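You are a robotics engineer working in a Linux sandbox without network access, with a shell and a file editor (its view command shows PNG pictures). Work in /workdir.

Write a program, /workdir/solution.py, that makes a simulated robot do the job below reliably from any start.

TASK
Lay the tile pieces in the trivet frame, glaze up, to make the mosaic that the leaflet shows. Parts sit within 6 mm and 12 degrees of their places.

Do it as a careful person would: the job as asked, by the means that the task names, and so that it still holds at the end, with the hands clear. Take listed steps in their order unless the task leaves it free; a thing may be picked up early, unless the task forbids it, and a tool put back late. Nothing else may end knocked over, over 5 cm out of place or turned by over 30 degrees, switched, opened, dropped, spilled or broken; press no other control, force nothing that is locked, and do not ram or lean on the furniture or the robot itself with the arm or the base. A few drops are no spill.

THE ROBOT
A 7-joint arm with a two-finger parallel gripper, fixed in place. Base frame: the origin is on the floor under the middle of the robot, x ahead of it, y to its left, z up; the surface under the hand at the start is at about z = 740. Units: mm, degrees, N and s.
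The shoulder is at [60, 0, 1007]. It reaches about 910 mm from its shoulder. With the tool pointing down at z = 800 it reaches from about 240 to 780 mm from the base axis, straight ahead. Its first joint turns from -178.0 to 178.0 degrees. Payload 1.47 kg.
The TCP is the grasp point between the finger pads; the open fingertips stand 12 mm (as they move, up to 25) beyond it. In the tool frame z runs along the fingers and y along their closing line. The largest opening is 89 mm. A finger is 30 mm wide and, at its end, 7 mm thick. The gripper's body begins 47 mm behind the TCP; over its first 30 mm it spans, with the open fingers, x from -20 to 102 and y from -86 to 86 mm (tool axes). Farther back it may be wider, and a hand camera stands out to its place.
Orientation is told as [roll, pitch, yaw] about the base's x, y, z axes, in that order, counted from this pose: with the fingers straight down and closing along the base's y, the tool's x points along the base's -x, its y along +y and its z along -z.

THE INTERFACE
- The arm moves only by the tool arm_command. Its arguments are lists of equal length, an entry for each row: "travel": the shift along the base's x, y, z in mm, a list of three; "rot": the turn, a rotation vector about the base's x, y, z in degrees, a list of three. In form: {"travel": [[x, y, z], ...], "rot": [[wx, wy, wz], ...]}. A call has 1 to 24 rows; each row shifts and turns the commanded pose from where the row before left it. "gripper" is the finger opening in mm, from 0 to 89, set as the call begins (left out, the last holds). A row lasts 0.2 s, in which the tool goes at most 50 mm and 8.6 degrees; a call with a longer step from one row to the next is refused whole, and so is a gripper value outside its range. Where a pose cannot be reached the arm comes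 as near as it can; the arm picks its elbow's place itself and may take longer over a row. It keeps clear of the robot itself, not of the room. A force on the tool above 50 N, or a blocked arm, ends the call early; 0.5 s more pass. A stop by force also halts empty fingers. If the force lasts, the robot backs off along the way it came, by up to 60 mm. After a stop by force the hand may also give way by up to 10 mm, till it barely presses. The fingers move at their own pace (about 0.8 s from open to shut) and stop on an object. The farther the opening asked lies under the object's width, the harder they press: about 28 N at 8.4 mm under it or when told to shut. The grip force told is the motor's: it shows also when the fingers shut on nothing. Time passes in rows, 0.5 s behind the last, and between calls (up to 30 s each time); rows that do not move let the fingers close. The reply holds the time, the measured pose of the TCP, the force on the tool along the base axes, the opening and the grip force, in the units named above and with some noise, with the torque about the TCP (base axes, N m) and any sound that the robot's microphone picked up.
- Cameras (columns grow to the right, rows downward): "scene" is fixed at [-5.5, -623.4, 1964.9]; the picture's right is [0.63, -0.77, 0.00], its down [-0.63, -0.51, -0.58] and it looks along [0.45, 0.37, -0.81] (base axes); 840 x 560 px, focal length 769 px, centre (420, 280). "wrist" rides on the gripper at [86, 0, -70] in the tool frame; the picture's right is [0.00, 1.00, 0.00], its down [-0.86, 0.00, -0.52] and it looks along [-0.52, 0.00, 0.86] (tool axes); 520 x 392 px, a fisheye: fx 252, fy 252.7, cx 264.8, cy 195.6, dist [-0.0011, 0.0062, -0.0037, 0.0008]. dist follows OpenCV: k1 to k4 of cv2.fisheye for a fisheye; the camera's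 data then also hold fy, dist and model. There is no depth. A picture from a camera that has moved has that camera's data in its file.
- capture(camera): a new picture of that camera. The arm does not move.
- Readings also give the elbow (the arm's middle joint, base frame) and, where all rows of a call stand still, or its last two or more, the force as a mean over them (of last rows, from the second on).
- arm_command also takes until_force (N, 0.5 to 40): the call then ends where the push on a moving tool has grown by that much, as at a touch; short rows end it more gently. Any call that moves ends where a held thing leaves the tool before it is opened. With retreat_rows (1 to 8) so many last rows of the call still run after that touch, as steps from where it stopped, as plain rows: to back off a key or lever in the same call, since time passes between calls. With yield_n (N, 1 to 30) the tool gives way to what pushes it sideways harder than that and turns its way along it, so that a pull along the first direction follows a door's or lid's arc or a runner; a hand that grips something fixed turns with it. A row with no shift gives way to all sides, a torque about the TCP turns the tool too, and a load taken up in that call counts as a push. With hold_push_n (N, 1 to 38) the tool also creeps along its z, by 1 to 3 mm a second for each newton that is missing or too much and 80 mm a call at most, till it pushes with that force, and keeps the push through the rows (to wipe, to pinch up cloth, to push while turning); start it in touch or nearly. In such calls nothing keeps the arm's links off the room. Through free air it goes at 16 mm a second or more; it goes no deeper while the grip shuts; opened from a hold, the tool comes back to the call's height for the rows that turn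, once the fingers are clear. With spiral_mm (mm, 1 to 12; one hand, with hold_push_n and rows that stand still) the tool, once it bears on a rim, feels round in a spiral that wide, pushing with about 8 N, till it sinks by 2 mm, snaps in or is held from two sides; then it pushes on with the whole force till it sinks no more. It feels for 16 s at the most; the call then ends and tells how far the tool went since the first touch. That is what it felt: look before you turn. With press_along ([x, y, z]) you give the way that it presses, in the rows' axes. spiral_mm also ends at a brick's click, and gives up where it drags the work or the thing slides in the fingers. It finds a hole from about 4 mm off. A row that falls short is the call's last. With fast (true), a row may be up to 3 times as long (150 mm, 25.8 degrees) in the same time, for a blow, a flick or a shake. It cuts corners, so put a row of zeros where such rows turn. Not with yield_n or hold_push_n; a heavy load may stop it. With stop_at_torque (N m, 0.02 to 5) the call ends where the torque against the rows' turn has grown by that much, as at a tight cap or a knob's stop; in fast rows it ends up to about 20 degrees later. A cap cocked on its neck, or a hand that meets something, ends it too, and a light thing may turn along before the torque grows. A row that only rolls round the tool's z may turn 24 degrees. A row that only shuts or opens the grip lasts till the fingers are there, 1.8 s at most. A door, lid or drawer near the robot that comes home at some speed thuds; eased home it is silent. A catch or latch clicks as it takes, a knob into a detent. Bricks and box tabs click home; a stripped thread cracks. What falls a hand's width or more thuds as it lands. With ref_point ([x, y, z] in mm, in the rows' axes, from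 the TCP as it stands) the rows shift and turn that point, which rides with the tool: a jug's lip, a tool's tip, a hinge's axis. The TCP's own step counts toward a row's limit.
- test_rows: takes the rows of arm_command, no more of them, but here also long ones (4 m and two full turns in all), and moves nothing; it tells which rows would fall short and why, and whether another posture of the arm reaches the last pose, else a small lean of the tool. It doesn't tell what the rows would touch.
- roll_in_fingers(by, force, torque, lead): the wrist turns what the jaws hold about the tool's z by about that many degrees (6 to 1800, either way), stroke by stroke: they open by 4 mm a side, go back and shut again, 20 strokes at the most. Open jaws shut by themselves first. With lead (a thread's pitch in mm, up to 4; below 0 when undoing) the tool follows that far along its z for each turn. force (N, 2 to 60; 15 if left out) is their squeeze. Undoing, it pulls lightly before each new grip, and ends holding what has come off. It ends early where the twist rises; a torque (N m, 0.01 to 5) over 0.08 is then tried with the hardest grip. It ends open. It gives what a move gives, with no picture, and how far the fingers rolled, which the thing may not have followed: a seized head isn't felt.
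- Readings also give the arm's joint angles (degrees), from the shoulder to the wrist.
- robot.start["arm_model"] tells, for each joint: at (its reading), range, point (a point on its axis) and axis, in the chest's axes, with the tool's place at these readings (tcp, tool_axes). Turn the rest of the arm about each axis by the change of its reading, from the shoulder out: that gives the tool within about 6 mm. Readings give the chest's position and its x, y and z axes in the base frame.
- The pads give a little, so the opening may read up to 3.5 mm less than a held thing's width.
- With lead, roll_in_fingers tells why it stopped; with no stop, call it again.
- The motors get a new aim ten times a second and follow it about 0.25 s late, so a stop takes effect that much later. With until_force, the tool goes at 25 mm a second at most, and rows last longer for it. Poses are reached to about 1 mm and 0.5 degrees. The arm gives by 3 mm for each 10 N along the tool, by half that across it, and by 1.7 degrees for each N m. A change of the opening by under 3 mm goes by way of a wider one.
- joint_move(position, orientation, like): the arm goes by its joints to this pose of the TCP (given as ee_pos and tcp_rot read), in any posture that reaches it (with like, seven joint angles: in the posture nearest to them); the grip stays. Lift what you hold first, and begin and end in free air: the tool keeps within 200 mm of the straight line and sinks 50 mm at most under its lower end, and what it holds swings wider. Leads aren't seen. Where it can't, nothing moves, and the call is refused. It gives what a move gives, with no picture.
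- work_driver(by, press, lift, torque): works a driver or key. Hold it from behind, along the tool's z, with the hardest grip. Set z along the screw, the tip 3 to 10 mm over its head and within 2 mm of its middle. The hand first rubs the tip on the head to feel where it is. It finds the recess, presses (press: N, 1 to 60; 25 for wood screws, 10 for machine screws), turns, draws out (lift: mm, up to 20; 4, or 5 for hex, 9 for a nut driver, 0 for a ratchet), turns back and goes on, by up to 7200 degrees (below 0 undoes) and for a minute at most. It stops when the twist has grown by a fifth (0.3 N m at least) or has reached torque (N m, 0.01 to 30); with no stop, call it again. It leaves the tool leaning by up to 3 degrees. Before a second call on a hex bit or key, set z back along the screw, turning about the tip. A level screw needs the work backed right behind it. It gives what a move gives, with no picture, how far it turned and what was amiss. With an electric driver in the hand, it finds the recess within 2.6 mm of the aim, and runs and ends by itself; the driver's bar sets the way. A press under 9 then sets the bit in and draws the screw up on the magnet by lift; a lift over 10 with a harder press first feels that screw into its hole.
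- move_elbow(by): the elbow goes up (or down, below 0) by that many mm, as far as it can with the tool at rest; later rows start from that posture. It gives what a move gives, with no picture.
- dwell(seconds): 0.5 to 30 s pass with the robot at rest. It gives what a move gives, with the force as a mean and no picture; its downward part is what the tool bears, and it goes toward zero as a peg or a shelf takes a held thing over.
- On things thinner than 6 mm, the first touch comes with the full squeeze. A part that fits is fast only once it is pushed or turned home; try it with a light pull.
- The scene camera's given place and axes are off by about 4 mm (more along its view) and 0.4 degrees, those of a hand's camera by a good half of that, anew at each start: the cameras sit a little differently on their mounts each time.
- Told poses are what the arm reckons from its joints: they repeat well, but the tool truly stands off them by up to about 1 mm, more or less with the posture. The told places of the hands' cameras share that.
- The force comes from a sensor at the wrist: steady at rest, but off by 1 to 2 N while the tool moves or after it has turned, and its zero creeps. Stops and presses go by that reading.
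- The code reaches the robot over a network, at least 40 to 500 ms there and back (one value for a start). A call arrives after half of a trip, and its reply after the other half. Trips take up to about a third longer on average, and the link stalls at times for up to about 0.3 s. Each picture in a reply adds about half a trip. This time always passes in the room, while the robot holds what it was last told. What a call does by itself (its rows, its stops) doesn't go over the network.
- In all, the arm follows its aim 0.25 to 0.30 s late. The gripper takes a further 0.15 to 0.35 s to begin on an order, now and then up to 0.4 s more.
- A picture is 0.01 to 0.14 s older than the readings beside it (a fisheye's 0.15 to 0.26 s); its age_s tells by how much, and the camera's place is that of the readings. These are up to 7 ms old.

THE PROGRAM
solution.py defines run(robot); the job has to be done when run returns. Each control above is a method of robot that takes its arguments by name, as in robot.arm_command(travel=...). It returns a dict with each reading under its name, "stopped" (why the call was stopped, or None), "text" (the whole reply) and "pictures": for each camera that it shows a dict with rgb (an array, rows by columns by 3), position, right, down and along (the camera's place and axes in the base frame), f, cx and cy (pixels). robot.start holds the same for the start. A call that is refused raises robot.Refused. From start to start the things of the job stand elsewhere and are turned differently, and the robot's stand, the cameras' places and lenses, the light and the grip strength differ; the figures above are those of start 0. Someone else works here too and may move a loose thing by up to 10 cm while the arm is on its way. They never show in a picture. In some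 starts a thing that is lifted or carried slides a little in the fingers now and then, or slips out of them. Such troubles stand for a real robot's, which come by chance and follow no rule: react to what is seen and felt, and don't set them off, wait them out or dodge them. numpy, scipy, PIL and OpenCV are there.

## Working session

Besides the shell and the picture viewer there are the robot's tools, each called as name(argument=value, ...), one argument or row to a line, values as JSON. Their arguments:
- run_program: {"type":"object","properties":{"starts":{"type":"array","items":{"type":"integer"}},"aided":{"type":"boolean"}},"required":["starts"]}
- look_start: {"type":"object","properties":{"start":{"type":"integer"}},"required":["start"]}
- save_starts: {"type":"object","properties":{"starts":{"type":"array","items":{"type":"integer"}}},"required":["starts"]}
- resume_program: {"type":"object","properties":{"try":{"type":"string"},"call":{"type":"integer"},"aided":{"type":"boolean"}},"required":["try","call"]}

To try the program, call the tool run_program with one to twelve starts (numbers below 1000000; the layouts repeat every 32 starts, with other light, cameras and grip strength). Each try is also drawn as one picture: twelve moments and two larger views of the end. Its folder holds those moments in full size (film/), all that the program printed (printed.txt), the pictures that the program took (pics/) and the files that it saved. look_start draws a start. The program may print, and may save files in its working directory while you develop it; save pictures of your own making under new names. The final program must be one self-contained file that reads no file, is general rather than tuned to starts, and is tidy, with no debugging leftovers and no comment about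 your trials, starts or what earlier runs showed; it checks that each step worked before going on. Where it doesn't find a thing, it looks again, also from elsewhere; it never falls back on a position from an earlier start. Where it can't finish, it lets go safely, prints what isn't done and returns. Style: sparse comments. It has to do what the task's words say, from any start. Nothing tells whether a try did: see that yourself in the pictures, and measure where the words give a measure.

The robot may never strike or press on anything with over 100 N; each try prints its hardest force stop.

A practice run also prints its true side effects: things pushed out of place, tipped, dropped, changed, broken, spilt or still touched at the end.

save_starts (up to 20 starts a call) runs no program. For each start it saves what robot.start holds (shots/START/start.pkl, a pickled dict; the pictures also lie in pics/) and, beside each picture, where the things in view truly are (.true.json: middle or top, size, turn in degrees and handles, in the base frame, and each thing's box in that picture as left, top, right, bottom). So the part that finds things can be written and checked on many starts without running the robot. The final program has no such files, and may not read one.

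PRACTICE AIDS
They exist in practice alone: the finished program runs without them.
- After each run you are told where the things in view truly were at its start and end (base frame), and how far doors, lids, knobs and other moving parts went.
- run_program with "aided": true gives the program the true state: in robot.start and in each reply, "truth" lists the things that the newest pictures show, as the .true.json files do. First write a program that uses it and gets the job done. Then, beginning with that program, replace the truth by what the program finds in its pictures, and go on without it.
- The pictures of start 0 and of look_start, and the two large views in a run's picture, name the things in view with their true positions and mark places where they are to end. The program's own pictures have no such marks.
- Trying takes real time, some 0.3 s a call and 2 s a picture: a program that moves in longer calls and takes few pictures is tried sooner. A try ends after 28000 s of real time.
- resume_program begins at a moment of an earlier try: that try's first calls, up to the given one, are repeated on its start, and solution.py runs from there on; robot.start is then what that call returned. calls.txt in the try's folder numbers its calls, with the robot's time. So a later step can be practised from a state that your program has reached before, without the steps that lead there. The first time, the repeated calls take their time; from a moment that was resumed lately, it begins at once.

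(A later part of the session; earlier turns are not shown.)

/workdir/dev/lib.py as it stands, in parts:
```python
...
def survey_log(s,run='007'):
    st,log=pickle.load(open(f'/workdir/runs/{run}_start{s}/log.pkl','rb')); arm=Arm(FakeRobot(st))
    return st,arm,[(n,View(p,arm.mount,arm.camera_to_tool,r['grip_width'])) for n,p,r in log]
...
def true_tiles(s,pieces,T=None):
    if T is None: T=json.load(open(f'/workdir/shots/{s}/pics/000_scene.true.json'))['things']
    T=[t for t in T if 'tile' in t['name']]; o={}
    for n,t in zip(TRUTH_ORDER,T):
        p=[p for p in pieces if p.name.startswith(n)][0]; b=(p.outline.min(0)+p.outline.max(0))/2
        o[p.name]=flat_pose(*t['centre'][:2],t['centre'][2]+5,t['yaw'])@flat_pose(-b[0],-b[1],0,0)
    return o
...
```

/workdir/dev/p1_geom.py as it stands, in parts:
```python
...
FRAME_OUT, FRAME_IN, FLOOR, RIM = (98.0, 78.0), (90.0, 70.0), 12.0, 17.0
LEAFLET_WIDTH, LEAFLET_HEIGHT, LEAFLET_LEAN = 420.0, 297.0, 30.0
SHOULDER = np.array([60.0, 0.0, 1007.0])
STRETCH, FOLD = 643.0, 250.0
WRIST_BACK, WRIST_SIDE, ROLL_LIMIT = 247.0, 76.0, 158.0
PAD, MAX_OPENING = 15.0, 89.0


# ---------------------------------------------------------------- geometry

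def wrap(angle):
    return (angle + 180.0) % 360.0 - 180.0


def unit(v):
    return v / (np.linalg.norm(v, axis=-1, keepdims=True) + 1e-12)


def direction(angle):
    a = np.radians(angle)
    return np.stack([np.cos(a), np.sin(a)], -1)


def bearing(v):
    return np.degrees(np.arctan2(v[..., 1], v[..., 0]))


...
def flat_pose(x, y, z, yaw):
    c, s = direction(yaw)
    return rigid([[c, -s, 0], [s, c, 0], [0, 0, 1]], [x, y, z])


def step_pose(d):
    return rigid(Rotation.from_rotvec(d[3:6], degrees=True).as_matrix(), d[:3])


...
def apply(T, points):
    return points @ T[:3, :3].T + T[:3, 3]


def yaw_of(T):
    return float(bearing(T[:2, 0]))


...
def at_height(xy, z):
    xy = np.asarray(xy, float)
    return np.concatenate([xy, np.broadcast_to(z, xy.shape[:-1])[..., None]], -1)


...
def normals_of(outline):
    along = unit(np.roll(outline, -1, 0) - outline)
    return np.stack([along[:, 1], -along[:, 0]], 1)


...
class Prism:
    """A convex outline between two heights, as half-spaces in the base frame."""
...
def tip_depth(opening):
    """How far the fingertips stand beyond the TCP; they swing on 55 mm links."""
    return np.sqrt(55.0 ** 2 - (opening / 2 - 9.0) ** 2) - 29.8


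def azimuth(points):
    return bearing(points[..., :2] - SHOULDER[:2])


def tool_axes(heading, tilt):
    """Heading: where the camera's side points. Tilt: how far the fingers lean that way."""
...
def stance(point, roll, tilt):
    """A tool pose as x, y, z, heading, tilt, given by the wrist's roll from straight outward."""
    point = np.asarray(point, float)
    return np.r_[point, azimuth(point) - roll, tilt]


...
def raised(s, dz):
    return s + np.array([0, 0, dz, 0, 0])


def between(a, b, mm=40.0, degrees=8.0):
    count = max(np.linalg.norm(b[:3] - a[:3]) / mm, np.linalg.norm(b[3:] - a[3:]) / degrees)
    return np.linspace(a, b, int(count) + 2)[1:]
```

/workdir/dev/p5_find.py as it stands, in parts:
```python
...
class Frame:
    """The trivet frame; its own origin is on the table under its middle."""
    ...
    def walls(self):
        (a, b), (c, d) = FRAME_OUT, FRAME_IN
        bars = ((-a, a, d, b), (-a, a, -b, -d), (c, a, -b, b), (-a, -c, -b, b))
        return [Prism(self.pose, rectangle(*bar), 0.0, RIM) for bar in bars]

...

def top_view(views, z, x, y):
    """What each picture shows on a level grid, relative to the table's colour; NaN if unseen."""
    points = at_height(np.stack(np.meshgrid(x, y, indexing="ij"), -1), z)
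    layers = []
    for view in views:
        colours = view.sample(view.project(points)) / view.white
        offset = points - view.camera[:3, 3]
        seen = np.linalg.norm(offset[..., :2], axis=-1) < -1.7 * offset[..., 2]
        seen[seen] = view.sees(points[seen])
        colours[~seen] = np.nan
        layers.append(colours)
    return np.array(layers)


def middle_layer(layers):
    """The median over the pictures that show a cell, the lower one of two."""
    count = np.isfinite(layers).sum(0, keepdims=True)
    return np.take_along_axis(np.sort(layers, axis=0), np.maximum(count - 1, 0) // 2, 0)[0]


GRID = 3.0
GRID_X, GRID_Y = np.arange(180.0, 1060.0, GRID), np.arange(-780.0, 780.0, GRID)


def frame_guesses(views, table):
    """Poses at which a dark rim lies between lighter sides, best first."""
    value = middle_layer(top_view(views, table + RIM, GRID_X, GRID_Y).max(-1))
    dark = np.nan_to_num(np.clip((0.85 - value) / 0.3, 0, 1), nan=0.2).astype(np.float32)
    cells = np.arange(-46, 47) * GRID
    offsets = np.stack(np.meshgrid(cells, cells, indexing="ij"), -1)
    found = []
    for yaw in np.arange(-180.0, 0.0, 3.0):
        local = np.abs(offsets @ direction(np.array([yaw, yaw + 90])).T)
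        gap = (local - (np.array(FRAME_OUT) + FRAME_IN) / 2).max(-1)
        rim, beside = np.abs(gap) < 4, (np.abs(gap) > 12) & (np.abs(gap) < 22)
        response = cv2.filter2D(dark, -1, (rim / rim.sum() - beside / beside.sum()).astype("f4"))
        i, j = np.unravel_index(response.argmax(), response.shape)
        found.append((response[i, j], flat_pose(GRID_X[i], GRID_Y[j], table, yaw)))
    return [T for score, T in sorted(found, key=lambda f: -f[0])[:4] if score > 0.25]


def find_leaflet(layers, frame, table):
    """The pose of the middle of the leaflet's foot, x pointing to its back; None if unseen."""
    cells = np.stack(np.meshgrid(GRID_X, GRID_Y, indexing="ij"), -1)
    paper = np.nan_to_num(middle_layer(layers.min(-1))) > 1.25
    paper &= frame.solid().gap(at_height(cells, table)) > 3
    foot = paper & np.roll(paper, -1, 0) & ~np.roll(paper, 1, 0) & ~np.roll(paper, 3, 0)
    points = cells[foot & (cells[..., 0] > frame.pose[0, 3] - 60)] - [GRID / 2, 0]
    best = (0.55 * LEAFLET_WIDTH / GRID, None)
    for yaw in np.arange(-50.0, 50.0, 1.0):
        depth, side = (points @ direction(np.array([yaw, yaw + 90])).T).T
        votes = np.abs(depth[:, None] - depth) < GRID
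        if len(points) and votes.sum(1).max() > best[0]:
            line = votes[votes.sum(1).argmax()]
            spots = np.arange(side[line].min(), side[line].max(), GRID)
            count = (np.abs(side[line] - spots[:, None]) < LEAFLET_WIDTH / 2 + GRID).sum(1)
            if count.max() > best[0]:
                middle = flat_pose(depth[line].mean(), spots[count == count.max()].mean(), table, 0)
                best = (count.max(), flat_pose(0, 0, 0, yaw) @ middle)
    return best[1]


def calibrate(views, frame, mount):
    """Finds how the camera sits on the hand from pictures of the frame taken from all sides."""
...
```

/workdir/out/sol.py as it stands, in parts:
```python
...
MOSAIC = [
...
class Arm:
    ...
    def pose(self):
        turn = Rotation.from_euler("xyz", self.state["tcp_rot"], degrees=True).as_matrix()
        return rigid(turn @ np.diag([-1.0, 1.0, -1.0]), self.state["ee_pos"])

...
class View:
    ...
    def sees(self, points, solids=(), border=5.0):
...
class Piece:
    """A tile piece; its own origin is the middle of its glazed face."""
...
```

```bash
cd /workdir; python3 - <<'E'
s=open('/workdir/dev/p5_find.py').read()
s=s.replace("def top_view(views, z, x, y):","def top_view(views, z, solids=()):").replace("""    points = at_height(np.stack(np.meshgrid(x, y, indexing="ij"), -1), z)
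""","""    points = at_height(CELLS, z)
""").replace("seen[seen] = view.sees(points[seen])","seen[seen] = view.sees(points[seen], solids)")
s=s.replace("""GRID = 3.0
GRID_X, GRID_Y = np.arange(180.0, 1060.0, GRID), np.arange(-780.0, 780.0, GRID)


""","").replace("top_view(views, table + RIM, GRID_X, GRID_Y)","top_view(views, table + RIM)").replace("flat_pose(GRID_X[i], GRID_Y[j], table, yaw)","flat_pose(*CELLS[i, j], table, yaw)")
s=s.replace("""    cells = np.stack(np.meshgrid(GRID_X, GRID_Y, indexing="ij"), -1)
    paper = np.nan_to_num(middle_layer(layers.min(-1))) > 1.25""","""    paper = np.nan_to_num(middle_layer(top_view(views, table).min(-1))) > 1.25""").replace("def find_leaflet(layers,","def find_leaflet(views,").replace("at_height(cells, table)","at_height(CELLS, table)").replace("points = cells[foot & (cells[..., 0]","points = CELLS[foot & (CELLS[..., 0]")
open('/workdir/dev/p5_find.py','w').write(s)
s=open('/workdir/dev/p1_geom.py').read()
s=s.replace("""PAD, MAX_OPENING = 15.0, 89.0
""","""PAD, MAX_OPENING = 15.0, 89.0

GRID = 3.0
CELLS = np.stack(np.meshgrid(np.arange(180.0, 1060.0, GRID), np.arange(-780.0, 780.0, GRID),
                             indexing="ij"), -1)
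""")
open('/workdir/dev/p1_geom.py','w').write(s)
E
cat > dev/p6_plan.py <<'E'
# ---------------------------------------------------------------- reach and clearance

def wrist_of(stances):
    fingers = tool_axes(stances[:, 3], stances[:, 4])[..., 2]
    top = stances[:, :3] - WRIST_BACK * fingers
    out = top - SHOULDER
    return top, top - WRIST_SIDE * unit(out - (out * fingers).sum(1, keepdims=True) * fingers)


def in_reach(stances, slack=0.0):
    span = np.linalg.norm(wrist_of(stances)[1] - SHOULDER, axis=1)
    roll = azimuth(stances) - stances[:, 3]
    return (span < STRETCH + slack) & (span > FOLD) & (np.abs(roll) < ROLL_LIMIT + 2 * slack)


def unwound(stances):
    """The same stances, with the headings that the wrist's range calls for."""
    stances = np.array(stances, float)
    stances[..., 3] = azimuth(stances) - wrap(azimuth(stances) - stances[..., 3])
    return stances


def on_tool(stances, points):
    axes = tool_axes(stances[:, 3], stances[:, 4])
    return stances[:, None, :3] + points @ np.swapaxes(axes, 1, 2)


def finger_points(openings, pattern):
    """Rows of x, distance outside the pad and height over the tip, as points on both fingers."""
    w = np.asarray(openings, float)[:, None]
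    x, outside, back = np.array(pattern, float).T[:3]
    return np.concatenate([np.stack(np.broadcast_arrays(x, side * (w / 2 + outside),
                                                        tip_depth(w) - back), -1)
                           for side in (-1, 1)], 1)


TIPS = [(x, y, back) for x in np.linspace(-PAD, PAD, 7)
        for y, back in ((0, 0), (7, 0), (0, 12), (10, 12))]
FINGER_BALLS = np.array([(8, 4, 8, 8), (-8, 4, 8, 8), (7, 8, 26, 11), (-7, 8, 26, 11),
                         (0, 17, 45, 17), (0, 25, 61, 17)], float)
BODY_BALLS = np.array([(0, 45, -88, 25), (0, -45, -88, 25), (0, 20, -78, 34), (0, -20, -78, 34),
                       (0, 16, -118, 42), (0, -16, -118, 42), (-48, 0, -130, 25), (0, 0, -165, 48),
                       (0, 0, -205, 48), (92, 0, -80, 33), (62, 0, -118, 18)], float)


class Room:
    """What the hand keeps clear of: the leaflet and the other things on the table."""

    def __init__(self, table):
        self.table = table
        self.leaflet = None
        self.others = np.zeros(CELLS.shape[:2], bool)
        self.bare = np.ones(CELLS.shape[:2], bool)
        self.tall = 190.0
        self.levels = []

    def chart(self, views, frame, known):
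        foot = find_leaflet(views, frame, self.table)
        if foot is not None:
            up = LEAFLET_HEIGHT * direction(90.0 - LEAFLET_LEAN)
            section = np.array([(0, 0), (up[0] + 60, 0), (up[0] + 60, up[1]), up])
            upright = foot @ step_pose(np.array([0, 0, 0, 90.0, 0, 0]))
            self.leaflet = Prism(upright, section, -LEAFLET_WIDTH / 2, LEAFLET_WIDTH / 2)
            known = known + [Prism(upright, section, -LEAFLET_WIDTH / 2, LEAFLET_WIDTH / 2, 8.0)]
        layers = top_view(views, self.table, known)
        value = layers.max(-1)
        saturation = 1.0 - layers.min(-1) / np.maximum(value, 0.05)
        edge = np.nan_to_num(np.hypot(*np.gradient(value, axis=(1, 2)))) / value
        odd = np.maximum.reduce([saturation / 0.2, 0.55 / np.maximum(value, 0.05), edge / 0.1])
        odd = middle_layer(odd)
        self.bare = np.nan_to_num(odd, nan=2.0) < 1.0
        self.others = np.nan_to_num(odd) > 1.0
        if foot is None:
            self.others |= (np.nan_to_num(middle_layer(value)) > 1.3) & (
                CELLS[..., 0] > frame.pose[0, 3])
        self.forget(known)

    def forget(self, solids):
        """Takes known things out of the map; what is left counts as tall unless it is small."""
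        for solid in solids:
            self.others &= solid.gap(at_height(CELLS, self.table)) > 6.0
        mask = cv2.morphologyEx(self.others.astype(np.uint8), cv2.MORPH_CLOSE, np.ones((3, 3), "u1"))
        _, labels, stats, _ = cv2.connectedComponentsWithStats(mask)
        extent = stats[:, 2:4].max(1) * GRID * (stats[:, 4] > 10)
        extent[0] = 0
        self.levels = [cv2.distanceTransform((extent[labels] <= size).astype(np.uint8),
                                             cv2.DIST_L2, 5) * GRID for size in (0, 75)]

    def clearance(self, stances, openings, load=np.zeros((0, 3))):
        """The least distance of the hand, its load and the wrist from them, for each stance."""
        count = len(stances)
        fixed = np.vstack([BODY_BALLS[:, :3], load])
        local = np.concatenate([finger_points(np.broadcast_to(openings, count), FINGER_BALLS),
                                np.broadcast_to(fixed, (count, *fixed.shape))], 1)
        top, wrist = wrist_of(stances)
        forearm = wrist + 90.0 * unit(SHOULDER + [0, 0, 100] - wrist)
        points = np.concatenate([on_tool(stances, local), np.stack([top, wrist, forearm], 1)], 1)
        radii = np.r_[FINGER_BALLS[:, 3], FINGER_BALLS[:, 3], BODY_BALLS[:, 3],
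                      np.zeros(len(load)), 52, 58, 55]
        height = points[..., 2] - self.table
        gap = np.where(radii > 12, height, 200.0)
        if self.leaflet is not None:
            gap = np.minimum(gap, self.leaflet.gap(points))
        cell = np.rint((points[..., :2] - CELLS[0, 0]) / GRID).astype(int)
        cell = np.clip(cell, 0, np.array(CELLS.shape[:2]) - 1)
        for distance, tall in zip(self.levels, (40.0, self.tall)):
            aside = np.minimum(distance[cell[..., 0], cell[..., 1]], 500.0)
            gap = np.minimum(gap, np.hypot(aside, np.maximum(height - tall, 0.0)))
        return (gap - radii).min(1)

    def route(self, start, goal, opening, height, load=np.zeros((0, 3))):
        """Stances that lead from start to goal, crossing the table no lower than height."""
        ends = self.clearance(np.array([start, goal]), opening, load).min()
        best = (-np.inf, None)
        for extra, radius in ((0, 900), (0, 620), (0, 520), (60, 520), (0, 430), (170, 480)):
            a, b = (raised(s, max(height + extra - s[2], 0.0)) for s in (start, goal))
            inner = []
            for s in (a, b):
                out = s[:2] - SHOULDER[:2]
                pulled = SHOULDER[:2] + unit(out) * min(np.linalg.norm(out), radius)
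                inner.append(np.r_[pulled, max(s[2], height + extra), s[3:]])
            way = [raised(start, max(height - start[2], 0.0)), *inner,
                   raised(goal, max(height - goal[2], 0.0)), goal]
            way = [s for s, last in zip(way, [start] + way) if np.abs(s - last).max() > 0.5]
            way = way or [goal]
            path = np.vstack([between(p, q, 15.0) for p, q in zip([start] + way, way)])
            worst = self.clearance(path, opening, load).min() - 100 * (~in_reach(path, 4.0)).any()
            if worst >= min(ends - 1.0, 15.0):
                return way
            best = max(best, (worst, way), key=lambda option: option[0])
        return best[1] if best[0] > min(ends - 1.0, 3.0) else None


def finger_room(stances, openings, solids):
    """The least distance of the fingertips from the solids, for each stance."""
    points = on_tool(stances, finger_points(np.broadcast_to(openings, len(stances)), TIPS))
    gap = np.full(len(stances), 50.0)
    for solid in solids:
        near = solid.gap(stances[:, :3]) < 110.0
        if near.any():
            gap[near] = np.minimum(gap[near], solid.gap(points[near]).min(1))
    return gap


# ---------------------------------------------------------------- grips

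def pad_span(tilt, depth):
    """Middle and half length of the part of a leaning pad that lies well on a piece's side."""
    cos, sin = direction(max(abs(tilt), 0.01))
    ahead = min((depth - 2.5) * cos / sin, 2 * PAD * cos)
    behind = (depth - 2.5) * sin / cos
    return np.sign(tilt) * (-PAD * cos + (ahead - behind) / 2), (ahead + behind) / 2


def pinch(outline, heading, half):
    """The best way for two pads of that half length to close on the outline, or None.

    Returns its flaw, the pads' middle along and across the heading, the width between them and
    the width that they pass. A corner that faces a side lying flat on the other pad is flawless.
    """
    turned = outline @ direction(np.array([heading, heading + 90.0])).T
    sides = normals_of(turned)
    xs, middles = np.arange(-48.0, 48.5), np.arange(-26.0, 27.0)
    across = np.where(np.abs(sides[:, 1]) < 1e-6, 1e-6, sides[:, 1])
    y = ((sides * turned).sum(1) - xs[:, None] * sides[:, 0]) / across
    faces = np.where(across > 0, y, 99).min(1), -np.where(across < 0, y, -99).max(1)
    offset = np.where(faces[0] + faces[1] > 0, np.abs(xs - middles[:, None]), 99.0)
    reach, passing, first, last, wedge = [], [], [], [], 0.0
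    for face in faces:
        height = np.where(offset <= half, face, -99.0)
        touch = height > height.max(1, keepdims=True) - 0.1
        reach.append(height.max(1))
        passing.append(np.where(offset <= half + 5, face, -99.0).max(1))
        first.append(np.where(touch, xs, 99).min(1))
        last.append(np.where(touch, xs, -99).max(1))
        slope = np.degrees(np.arctan(np.abs(np.gradient(face))))[height.argmax(1)]
        wedge = np.maximum(wedge, slope * (np.abs(first[-1] - middles) > half - 2))
    width, centre = reach[0] + reach[1], (reach[0] - reach[1]) / 2
    nest = np.maximum(np.minimum(first[0] - first[1], last[1] - last[0]),
                      np.minimum(first[1] - first[0], last[0] - last[1]))
    skew = np.maximum(np.maximum(first[0] - last[1], first[1] - last[0]), 0.0)
    skew = np.degrees(np.arctan2(skew, np.abs(width)))
    flaw = np.where(nest >= 2, np.maximum(7.0 - nest, 0.0), 9.0 + (skew + wedge) / 3)
    flaw += 0.12 * np.abs(middles) + 99 * ((np.maximum(skew, wedge) > 28) | (width < 20))
    k = flaw.argmin()
    passed = 2 * max(passing[0][k] - centre[k], passing[1][k] + centre[k])
    return (flaw[k], middles[k], centre[k], width[k], passed) if flaw[k] < 99 else None


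class Grips:
    """Ways to hold a piece, as stances in its own axes, for pairs of tilt and depth."""

    def __init__(self, piece, settings, any_way):
        headings = bearing(normals_of(piece.outline)) + 90.0
        headings = np.r_[headings, headings + 180.0, np.arange(0.0, 360.0, 10.0)[:36 * any_way]]
        rows = []
        for tilt, depth in settings:
            middle, half = pad_span(tilt, depth)
            cos, sin = direction(tilt)
            for heading in headings:
                found = pinch(piece.outline, heading, half)
                if found is None or found[4] > MAX_OPENING - 8:
                    continue
                flaw, along, across, width, passed = found
                tip = tip_depth(width - 2.0)
                xy = ((along - middle - tip * sin) * direction(heading)
                      + across * direction(heading + 90.0))
                z = tip * cos + PAD * abs(sin) - depth
                rows.append((*xy, z, heading, tilt, flaw, width, min(passed + 13, MAX_OPENING)))
        rows = np.array(rows)
        self.local, (self.flaw, self.width, self.opening) = rows[:, :5], rows[:, 5:].T

    def at(self, T):
        """The stances for a piece lying at T; on a sloping one, by the lower finger."""
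        world = self.local.copy()
        world[:, :3] = apply(T, at_height(self.local[:, :2], 0.0))
        world[:, 3] += yaw_of(T)
        sag = np.abs(direction(world[:, 3] + 90.0) @ T[:2, 2]) * self.width / 2
        world[:, 2] += self.local[:, 2] - sag
        return unwound(world)


FINE = [(t, min(4.5 + abs(t) / 7.0, 7.5)) for t in (0, 5, 10, 15, 20, 25, 30, -5, -10, -15, -20)]
ROUGH = [(0, 4.0), (12, 5.5)] + [(t, 8.0 + abs(t) / 50.0)
                                 for t in (0, 12, 20, 28, 34, 40, 45, 50, -12, -22)]
HOVER, CARRY = 50.0, 30.0


def stance_cost(room, stances, openings, solids, lift):
    """What speaks against each stance, to be entered from straight above; inf rules it out."""
    cost = np.full(len(stances), np.inf)
    ok = in_reach(stances) & in_reach(raised(stances, lift))
    if ok.any():
        s, w = stances[ok], np.broadcast_to(openings, len(stances))[ok]
        body = np.minimum(room.clearance(s, w), room.clearance(raised(s, lift), w))
        tips = finger_room(s, w, solids)
        roll = np.abs(azimuth(s) - s[:, 3])
        cost[ok] = np.where((body > 5.0) & (tips > 0.5),
                            0.3 * np.maximum(20.0 - body, 0) + 1.5 * np.maximum(4.0 - tips, 0)
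                            + 0.15 * np.maximum(roll - 135.0, 0) + 0.004 * roll, np.inf)
    return cost


E
cat > dev/t4.py <<'E'
import sys,time; sys.path.insert(0,'dev'); from lib import *
pieces=[Piece(*m) for m in MOSAIC]
t0=time.time(); F={p.name:Grips(p,FINE,False) for p in pieces}; R={p.name:Grips(p,ROUGH,True) for p in pieces}; print(time.time()-t0)
ims=[]
for s in (6,8,13,7,11):
    st,arm,V=survey_log(s); tt=true_tiles(s,pieces); views=[v for n,v in V]
    fr=Frame(); fr.pose=frame_guesses(views[:6],740.)[0]; calibrate(views,fr,arm.mount)
    room=Room(740.); t0=time.time(); room.chart(views[:6],fr,[fr.solid(5)]+[p.solid(tt[p.name],4) for p in pieces]); t1=time.time()-t0
    im=np.full(CELLS.shape[:2]+(3,),90,np.uint8); im[room.bare]=200; im[room.levels[0]==0]=(0,0,255); im[room.levels[1]==0]=(255,0,0); ims.append(im[::-1,::-1])
    o=[]
    for k,p in enumerate(pieces):
        g=F[p.name]; others=[q.solid(tt[q.name]) for q in pieces[k+1:]]+fr.walls()
        a=stance_cost(room,g.at(tt[p.name]),g.opening,others,HOVER); b=stance_cost(room,g.at(fr.pose@p.place),g.width+8,[],25)
        base=g.flaw+.2*np.abs(g.local[:,4]); c=a+b+base; i=c.argmin(); j=(b+base).argmin()
        if np.isfinite(c[i]): o.append('%d/%.0f'%(g.local[i,4],c[i]))
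        else:
            r=R[p.name]; c=stance_cost(room,r.at(tt[p.name]),r.opening,others,HOVER)+r.flaw+.2*np.abs(r.local[:,4]); i=c.argmin()
            o.append('[R%d/%.0f n%d, place %d/%.0f]'%(r.local[i,4],c[i],np.isfinite(c).sum(),g.local[j,4],(b+base)[j]))
    print(s,round(t1,1),*o)
cv2.imwrite('out/a.png',np.vstack([np.hstack(ims[:3]),np.hstack(ims[2:])])[...,::-1])
E
python3 dev/t4.py
```

```text
1.7403910160064697
6 1.8 0/1 0/1 [R0/7 n169, place 15/4] 5/3 [R12/6 n49, place 0/0] 5/3 0/5 15/3 [R45/11 n25, place 15/3] -5/20 0/3 15/22 20/8 0/1
8 1.8 [R0/4 n199, place 0/inf] [R0/inf n0, place 0/inf] [R12/9 n144, place 0/inf] [R0/0 n367, place 0/inf] [R-12/4 n22, place 0/inf] 10/6 0/1 15/8 30/10 [R0/inf n0, place 0/0] [R-22/30 n2, place 0/0] -15/23 0/2 0/2
13 1.8 [R0/0 n305, place 0/1] 0/5 -15/15 10/24 0/2 -5/3 [R0/inf n0, place 0/0] [R20/21 n15, place 0/0] 0/3 0/2 0/1 -5/8 0/3 0/0
7 1.8 0/4 0/1 0/5 0/1 0/6 0/2 0/1 0/1 0/0 0/0 0/1 0/0 0/1 0/1
11 1.8 0/2 [R0/inf n0, place 0/1] 0/2 0/1 -5/3 0/2 0/8 10/8 0/0 0/4 0/0 -15/22 5/5 10/3
```

View /workdir/out/a.png

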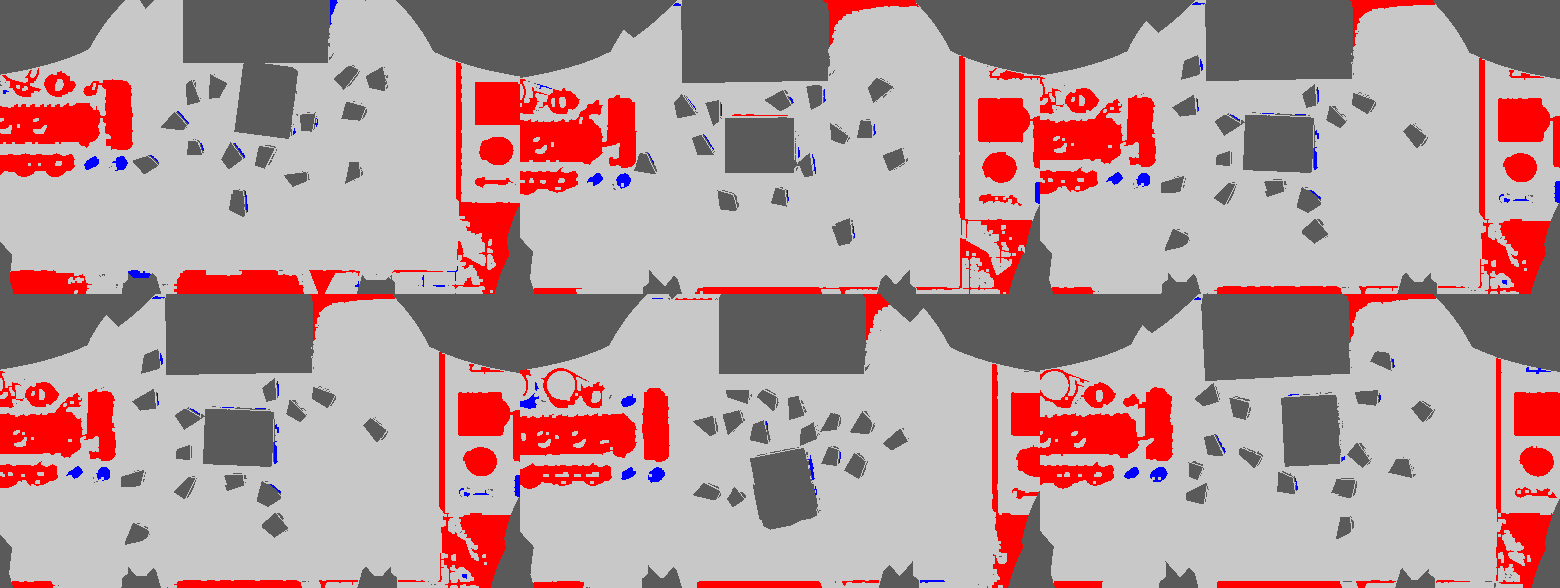

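```bash
cd /workdir; ls; ls dev; wc -l dev/*.py; cat dev/p0_head.py dev/p0_mosaic.py dev/p1_geom.py dev/p2_arm.py dev/p3_view.py
```

```text
dev
out
pics
runs
shots
solution.py
start0
base.py
cam.py
gen_mosaic.py
leaf.py
lib.py
p0_head.py
p0_mosaic.py
p1_geom.py
p2_arm.py
p3_view.py
p4_fit.py
p5_find.py
p6_plan.py
shape.py
stats.py
t1.py
t2.py
t3.py
t4.py
t_survey.py
   31 dev/base.py
   26 dev/cam.py
   10 dev/gen_mosaic.py
   54 dev/leaf.py
   26 dev/lib.py
   11 dev/p0_head.py
   16 dev/p0_mosaic.py
  152 dev/p1_geom.py
   73 dev/p2_arm.py
   63 dev/p3_view.py
  144 dev/p4_fit.py
  177 dev/p5_find.py
  243 dev/p6_plan.py
   19 dev/shape.py
   21 dev/stats.py
   15 dev/t1.py
   18 dev/t2.py
   21 dev/t3.py
   20 dev/t4.py
   16 dev/t_survey.py
 1156 total
"""Lays the tile pieces in the trivet frame, step by step as the leaflet shows.

The hand camera finds the frame, the pieces and whatever stands in the way. Each piece is
gripped by its upper half, measured in the fingers against the frame, lowered into its place
and checked there. Lengths are in mm, angles in degrees, poses are 4 x 4 matrices.
"""
import cv2
import numpy as np
from scipy.spatial.transform import Rotation

# The leaflet's view from above, about the frame's middle, in the order of its steps.
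MOSAIC = [
    ("large", "green", [(-56.1, 31.4), (-4.4, 44.5), (-7.4, 68.7), (-66.0, 68.7)]),
    ("small", "yellow", [(-88.7, 9.9), (-58.2, 28.5), (-68.8, 68.7), (-88.7, 68.7)]),
    ("small", "red", [(57.3, 32.9), (88.7, 47.2), (88.7, 68.7), (54.3, 68.7)]),
    ("small", "white", [(18.9, 15.2), (54.7, 31.7), (51.5, 68.7), (29.9, 68.7)]),
    ("small", "blue", [(2.9, 7.9), (15.9, 13.8), (27.2, 68.7), (-4.7, 68.7)]),
    ("large", "white", [(-44.3, -13.7), (0.3, 6.7), (-4.1, 41.8), (-55.5, 28.7)]),
    ("small", "teal", [(-88.7, -34.1), (-46.8, -14.9), (-57.5, 25.8), (-88.7, 6.8)]),
    ("large", "yellow", [(9.5, -29.7), (56.2, -39.1), (41.8, 22.8), (17.0, 11.4)]),
    ("large", "teal", [(51.3, -6.1), (88.7, -17.8), (88.7, 44.3), (44.3, 23.9)]),
    ("large", "red", [(-88.7, -68.7), (-44.2, -68.7), (-43.0, -16.1), (-88.7, -37.0)]),
    ("large", "orange", [(-40.6, -28.3), (4.7, -41.3), (14.0, 10.0), (-40.2, -14.8)]),
    ("small", "orange", [(65.9, -68.7), (88.7, -68.7), (88.7, -20.6), (52.0, -9.2)]),
    ("large", "blue", [(2.4, -68.7), (63.2, -68.7), (56.9, -42.0), (9.0, -32.4)]),
    ("small", "green", [(-41.5, -68.7), (-0.3, -68.7), (4.2, -44.0), (-40.6, -31.1)]),
]
HUES = {"red": 6, "orange": 23, "yellow": 45, "green": 112, "teal": 182, "blue": 229}
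THICK = 10.0
FRAME_OUT, FRAME_IN, FLOOR, RIM = (98.0, 78.0), (90.0, 70.0), 12.0, 17.0
LEAFLET_WIDTH, LEAFLET_HEIGHT, LEAFLET_LEAN = 420.0, 297.0, 30.0

SHOULDER = np.array([60.0, 0.0, 1007.0])
STRETCH, FOLD = 643.0, 250.0
WRIST_BACK, WRIST_SIDE, ROLL_LIMIT = 247.0, 76.0, 158.0
PAD, MAX_OPENING = 15.0, 89.0

GRID = 3.0
CELLS = np.stack(np.meshgrid(np.arange(180.0, 1060.0, GRID), np.arange(-780.0, 780.0, GRID),
                             indexing="ij"), -1)


# ---------------------------------------------------------------- geometry

def wrap(angle):
    return (angle + 180.0) % 360.0 - 180.0


def unit(v):
    return v / (np.linalg.norm(v, axis=-1, keepdims=True) + 1e-12)


def direction(angle):
    a = np.radians(angle)
    return np.stack([np.cos(a), np.sin(a)], -1)


def bearing(v):
    return np.degrees(np.arctan2(v[..., 1], v[..., 0]))


def rigid(axes, origin):
    T = np.eye(4)
    T[:3, :3], T[:3, 3] = axes, origin
    return T


def flat_pose(x, y, z, yaw):
    c, s = direction(yaw)
    return rigid([[c, -s, 0], [s, c, 0], [0, 0, 1]], [x, y, z])


def step_pose(d):
    return rigid(Rotation.from_rotvec(d[3:6], degrees=True).as_matrix(), d[:3])


def inv(T):
    return rigid(T[:3, :3].T, -T[:3, :3].T @ T[:3, 3])


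def apply(T, points):
    return points @ T[:3, :3].T + T[:3, 3]


def yaw_of(T):
    return float(bearing(T[:2, 0]))


def slope_of(T):
    return float(np.degrees(np.arccos(np.clip(T[2, 2], -1, 1))))


def levelled(T, z):
    return flat_pose(T[0, 3], T[1, 3], z, yaw_of(T))


def apart(A, B):
    return float(np.linalg.norm(A[:2, 3] - B[:2, 3])), abs(wrap(yaw_of(A) - yaw_of(B)))


def at_height(xy, z):
    xy = np.asarray(xy, float)
    return np.concatenate([xy, np.broadcast_to(z, xy.shape[:-1])[..., None]], -1)


def rectangle(x0, x1, y0, y1):
    return np.array([[x0, y0], [x1, y0], [x1, y1], [x0, y1]], float)


def normals_of(outline):
    along = unit(np.roll(outline, -1, 0) - outline)
    return np.stack([along[:, 1], -along[:, 0]], 1)


def along_outline(outline, spacing):
    return np.concatenate([
        np.linspace(a, b, int(np.linalg.norm(b - a) / spacing) + 1, endpoint=False)
        for a, b in zip(outline, np.roll(outline, -1, 0))])


class Prism:
    """A convex outline between two heights, as half-spaces in the base frame."""

    def __init__(self, T, outline, low, high, grow=0.0):
        sides = normals_of(outline)
        normals = np.vstack([at_height(sides, 0.0), [[0, 0, 1], [0, 0, -1]]])
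        limits = np.r_[(sides * outline).sum(1), high, -low] + grow
        self.normals = normals @ T[:3, :3].T
        self.limits = limits + self.normals @ T[:3, 3]

    def gap(self, points):
        return (points @ self.normals.T - self.limits).max(-1)

    def hides(self, eye, points):
        rate = (points - eye) @ self.normals.T
        rate[np.abs(rate) < 1e-9] = 1e-9
        cross = (self.limits - self.normals @ eye) / rate
        enter = np.where(rate < 0, cross, 0.0).max(-1)
        leave = np.where(rate > 0, cross, 1.0).min(-1)
        return enter < leave


def tip_depth(opening):
    """How far the fingertips stand beyond the TCP; they swing on 55 mm links."""
    return np.sqrt(55.0 ** 2 - (opening / 2 - 9.0) ** 2) - 29.8


def azimuth(points):
    return bearing(points[..., :2] - SHOULDER[:2])


def tool_axes(heading, tilt):
    """Heading: where the camera's side points. Tilt: how far the fingers lean that way."""
    heading, tilt = np.broadcast_arrays(heading, tilt)
    h, t = direction(heading), direction(tilt)
    x = at_height(h * t[..., :1], t[..., 1])
    z = at_height(h * t[..., 1:], -t[..., 0])
    return np.stack([x, np.cross(z, x), z], -1)


def stance(point, roll, tilt):
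    """A tool pose as x, y, z, heading, tilt, given by the wrist's roll from straight outward."""
    point = np.asarray(point, float)
    return np.r_[point, azimuth(point) - roll, tilt]


def stance_pose(s):
    return rigid(tool_axes(s[3], s[4]), s[:3])


def raised(s, dz):
    return s + np.array([0, 0, dz, 0, 0])


def between(a, b, mm=40.0, degrees=8.0):
    count = max(np.linalg.norm(b[:3] - a[:3]) / mm, np.linalg.norm(b[3:] - a[3:]) / degrees)
    return np.linspace(a, b, int(count) + 2)[1:]


# ---------------------------------------------------------------- arm

class Arm:
    def __init__(self, robot):
        self.robot = robot
        self.state = robot.start
        self.mount = np.eye(4)
        self.camera_to_tool = inv(camera_pose(robot.start["pictures"]["wrist"])) @ self.pose

    @property
    def pose(self):
        turn = Rotation.from_euler("xyz", self.state["tcp_rot"], degrees=True).as_matrix()
        return rigid(turn @ np.diag([-1.0, 1.0, -1.0]), self.state["ee_pos"])

    @property
    def stance(self):
        T = self.pose
        near = azimuth(T[:3, 3]) - self.state["joint angles"][6]
        heading = near + wrap(bearing(T[:2, 1]) + 90.0 - near)
        return np.r_[T[:3, 3], heading, np.degrees(np.arcsin(T[2, 0]))]

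    @property
    def opening(self):
        return float(self.state["grip_width"])

    def follow(self, poses, rest=0, **options):
        """Goes through the poses, one a row; returns why it was stopped, or None."""
        chain = [self.pose] + list(poses)
        chain += chain[-1:] * rest
        rows = [((b[:3, 3] - a[:3, 3]).tolist(),
                 Rotation.from_matrix(b[:3, :3] @ a[:3, :3].T).as_rotvec(degrees=True).tolist())
                for a, b in zip(chain, chain[1:])]
        for first in range(0, len(rows), 24):
            travel, rot = map(list, zip(*rows[first:first + 24]))
            self.state = self.robot.arm_command(travel=travel, rot=rot, **options)
            if self.state["stopped"]:
                return self.state["stopped"]
        return None

    def go(self, *stances, mm=40.0, **options):
        path = [self.stance]
        for s in stances:
            path.extend(between(path[-1], s, mm))
        return self.follow([stance_pose(s) for s in path[1:]], **options)

    def shift(self, target, mm=40.0, **options):
        here = self.pose
        turn = Rotation.from_matrix(target[:3, :3] @ here[:3, :3].T).as_rotvec(degrees=True)
        travel = target[:3, 3] - here[:3, 3]
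        count = int(max(np.linalg.norm(travel) / mm, np.linalg.norm(turn) / 6.0)) + 1
        poses = [rigid(Rotation.from_rotvec(turn * f, degrees=True).as_matrix() @ here[:3, :3],
                       here[:3, 3] + travel * f) for f in np.arange(1, count + 1) / count]
        return self.follow(poses, **options)

    def rise(self, dz, **options):
        return self.shift(flat_pose(0, 0, dz, 0) @ self.pose, **options)

    def grip(self, opening):
        opening = float(np.clip(opening, 0.0, MAX_OPENING))
        return self.follow([], rest=5, gripper=opening)

    def raise_elbow(self):
        if abs(self.state["joint angles"][2]) > 18.0:
            try:
                self.state = self.robot.move_elbow(by=150)
            except self.robot.Refused:
                pass

    def look(self):
        picture = self.robot.capture(camera="wrist")["pictures"]["wrist"]
        return View(picture, self.mount, self.camera_to_tool, self.opening)


# ---------------------------------------------------------------- pictures

def camera_pose(picture):
    u, _, v = np.linalg.svd(np.array([picture[k] for k in ("right", "down", "along")], float).T)
    return rigid(u @ v, picture["position"])


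class View:
    """A picture of the hand camera; mount is the correction of the camera's told pose."""

    def __init__(self, picture, mount, camera_to_tool, opening):
        self.rgb = np.asarray(picture["rgb"], np.float32)
        self.told = camera_pose(picture)
        self.mount = mount
        self.white = table_colour(self)
        self.tool = self.told @ camera_to_tool
        self.focal = np.array([picture["f"], picture["fy"]], float)
        self.centre = np.array([picture["cx"], picture["cy"]], float)
        self.dist = np.r_[np.asarray(picture["dist"], float)[::-1], 1.0]
        self.hand = [Prism(self.tool, rectangle(-37, 37, -90, 90), -150, -46)]
        inner, tip = opening / 2, tip_depth(opening)
        for side in (-1, 1):
            for half, near, far, end in ((16, -1, 9, 1), (16, -1, 15, -14), (19, -1, 42, -42)):
                y0, y1 = sorted((side * (inner + near), side * (inner + far)))
                self.hand.append(Prism(self.tool, rectangle(-half, half, y0, y1), -60, tip + end))

    @property
    def camera(self):
        return self.told @ self.mount

    def project(self, points, camera=None):
        q = apply(inv(self.camera if camera is None else camera), points)
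        r = np.hypot(q[..., 0], q[..., 1]) + 1e-9
        angle = np.arctan2(r, q[..., 2])
        scale = angle * np.polyval(self.dist, angle ** 2) / r
        return self.centre + self.focal * q[..., :2] * scale[..., None]

    def on_plane(self, pixels, z):
        q = (pixels - self.centre) / self.focal
        bent = np.linalg.norm(q, axis=-1)
        angle = bent
        for _ in range(4):
            angle = bent / np.polyval(self.dist, angle ** 2)
        camera = self.camera
        rays = at_height(unit(q) * np.sin(angle)[..., None], np.cos(angle)) @ camera[:3, :3].T
        return camera[:3, 3] + rays * ((z - camera[2, 3]) / np.minimum(rays[..., 2:], -0.05))

    def sees(self, points, solids=(), border=5.0):
        pixels = self.project(points)
        size = np.array(self.rgb.shape[1::-1])
        seen = ((pixels > border) & (pixels < size - 1 - border)).all(-1)
        seen &= np.linalg.norm(pixels - self.centre, axis=-1) < 272.0 - border
        eye = self.camera[:3, 3]
        for solid in [*self.hand, *solids]:
            seen[seen] = ~solid.hides(eye, points[seen])
        return seen

    def sample(self, pixels):
        grid = pixels.reshape(len(pixels), -1, 2).astype(np.float32)
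        colours = cv2.remap(self.rgb, grid[..., 0], grid[..., 1], cv2.INTER_LINEAR)
        return colours.reshape(pixels.shape[:-1] + (3,))
```

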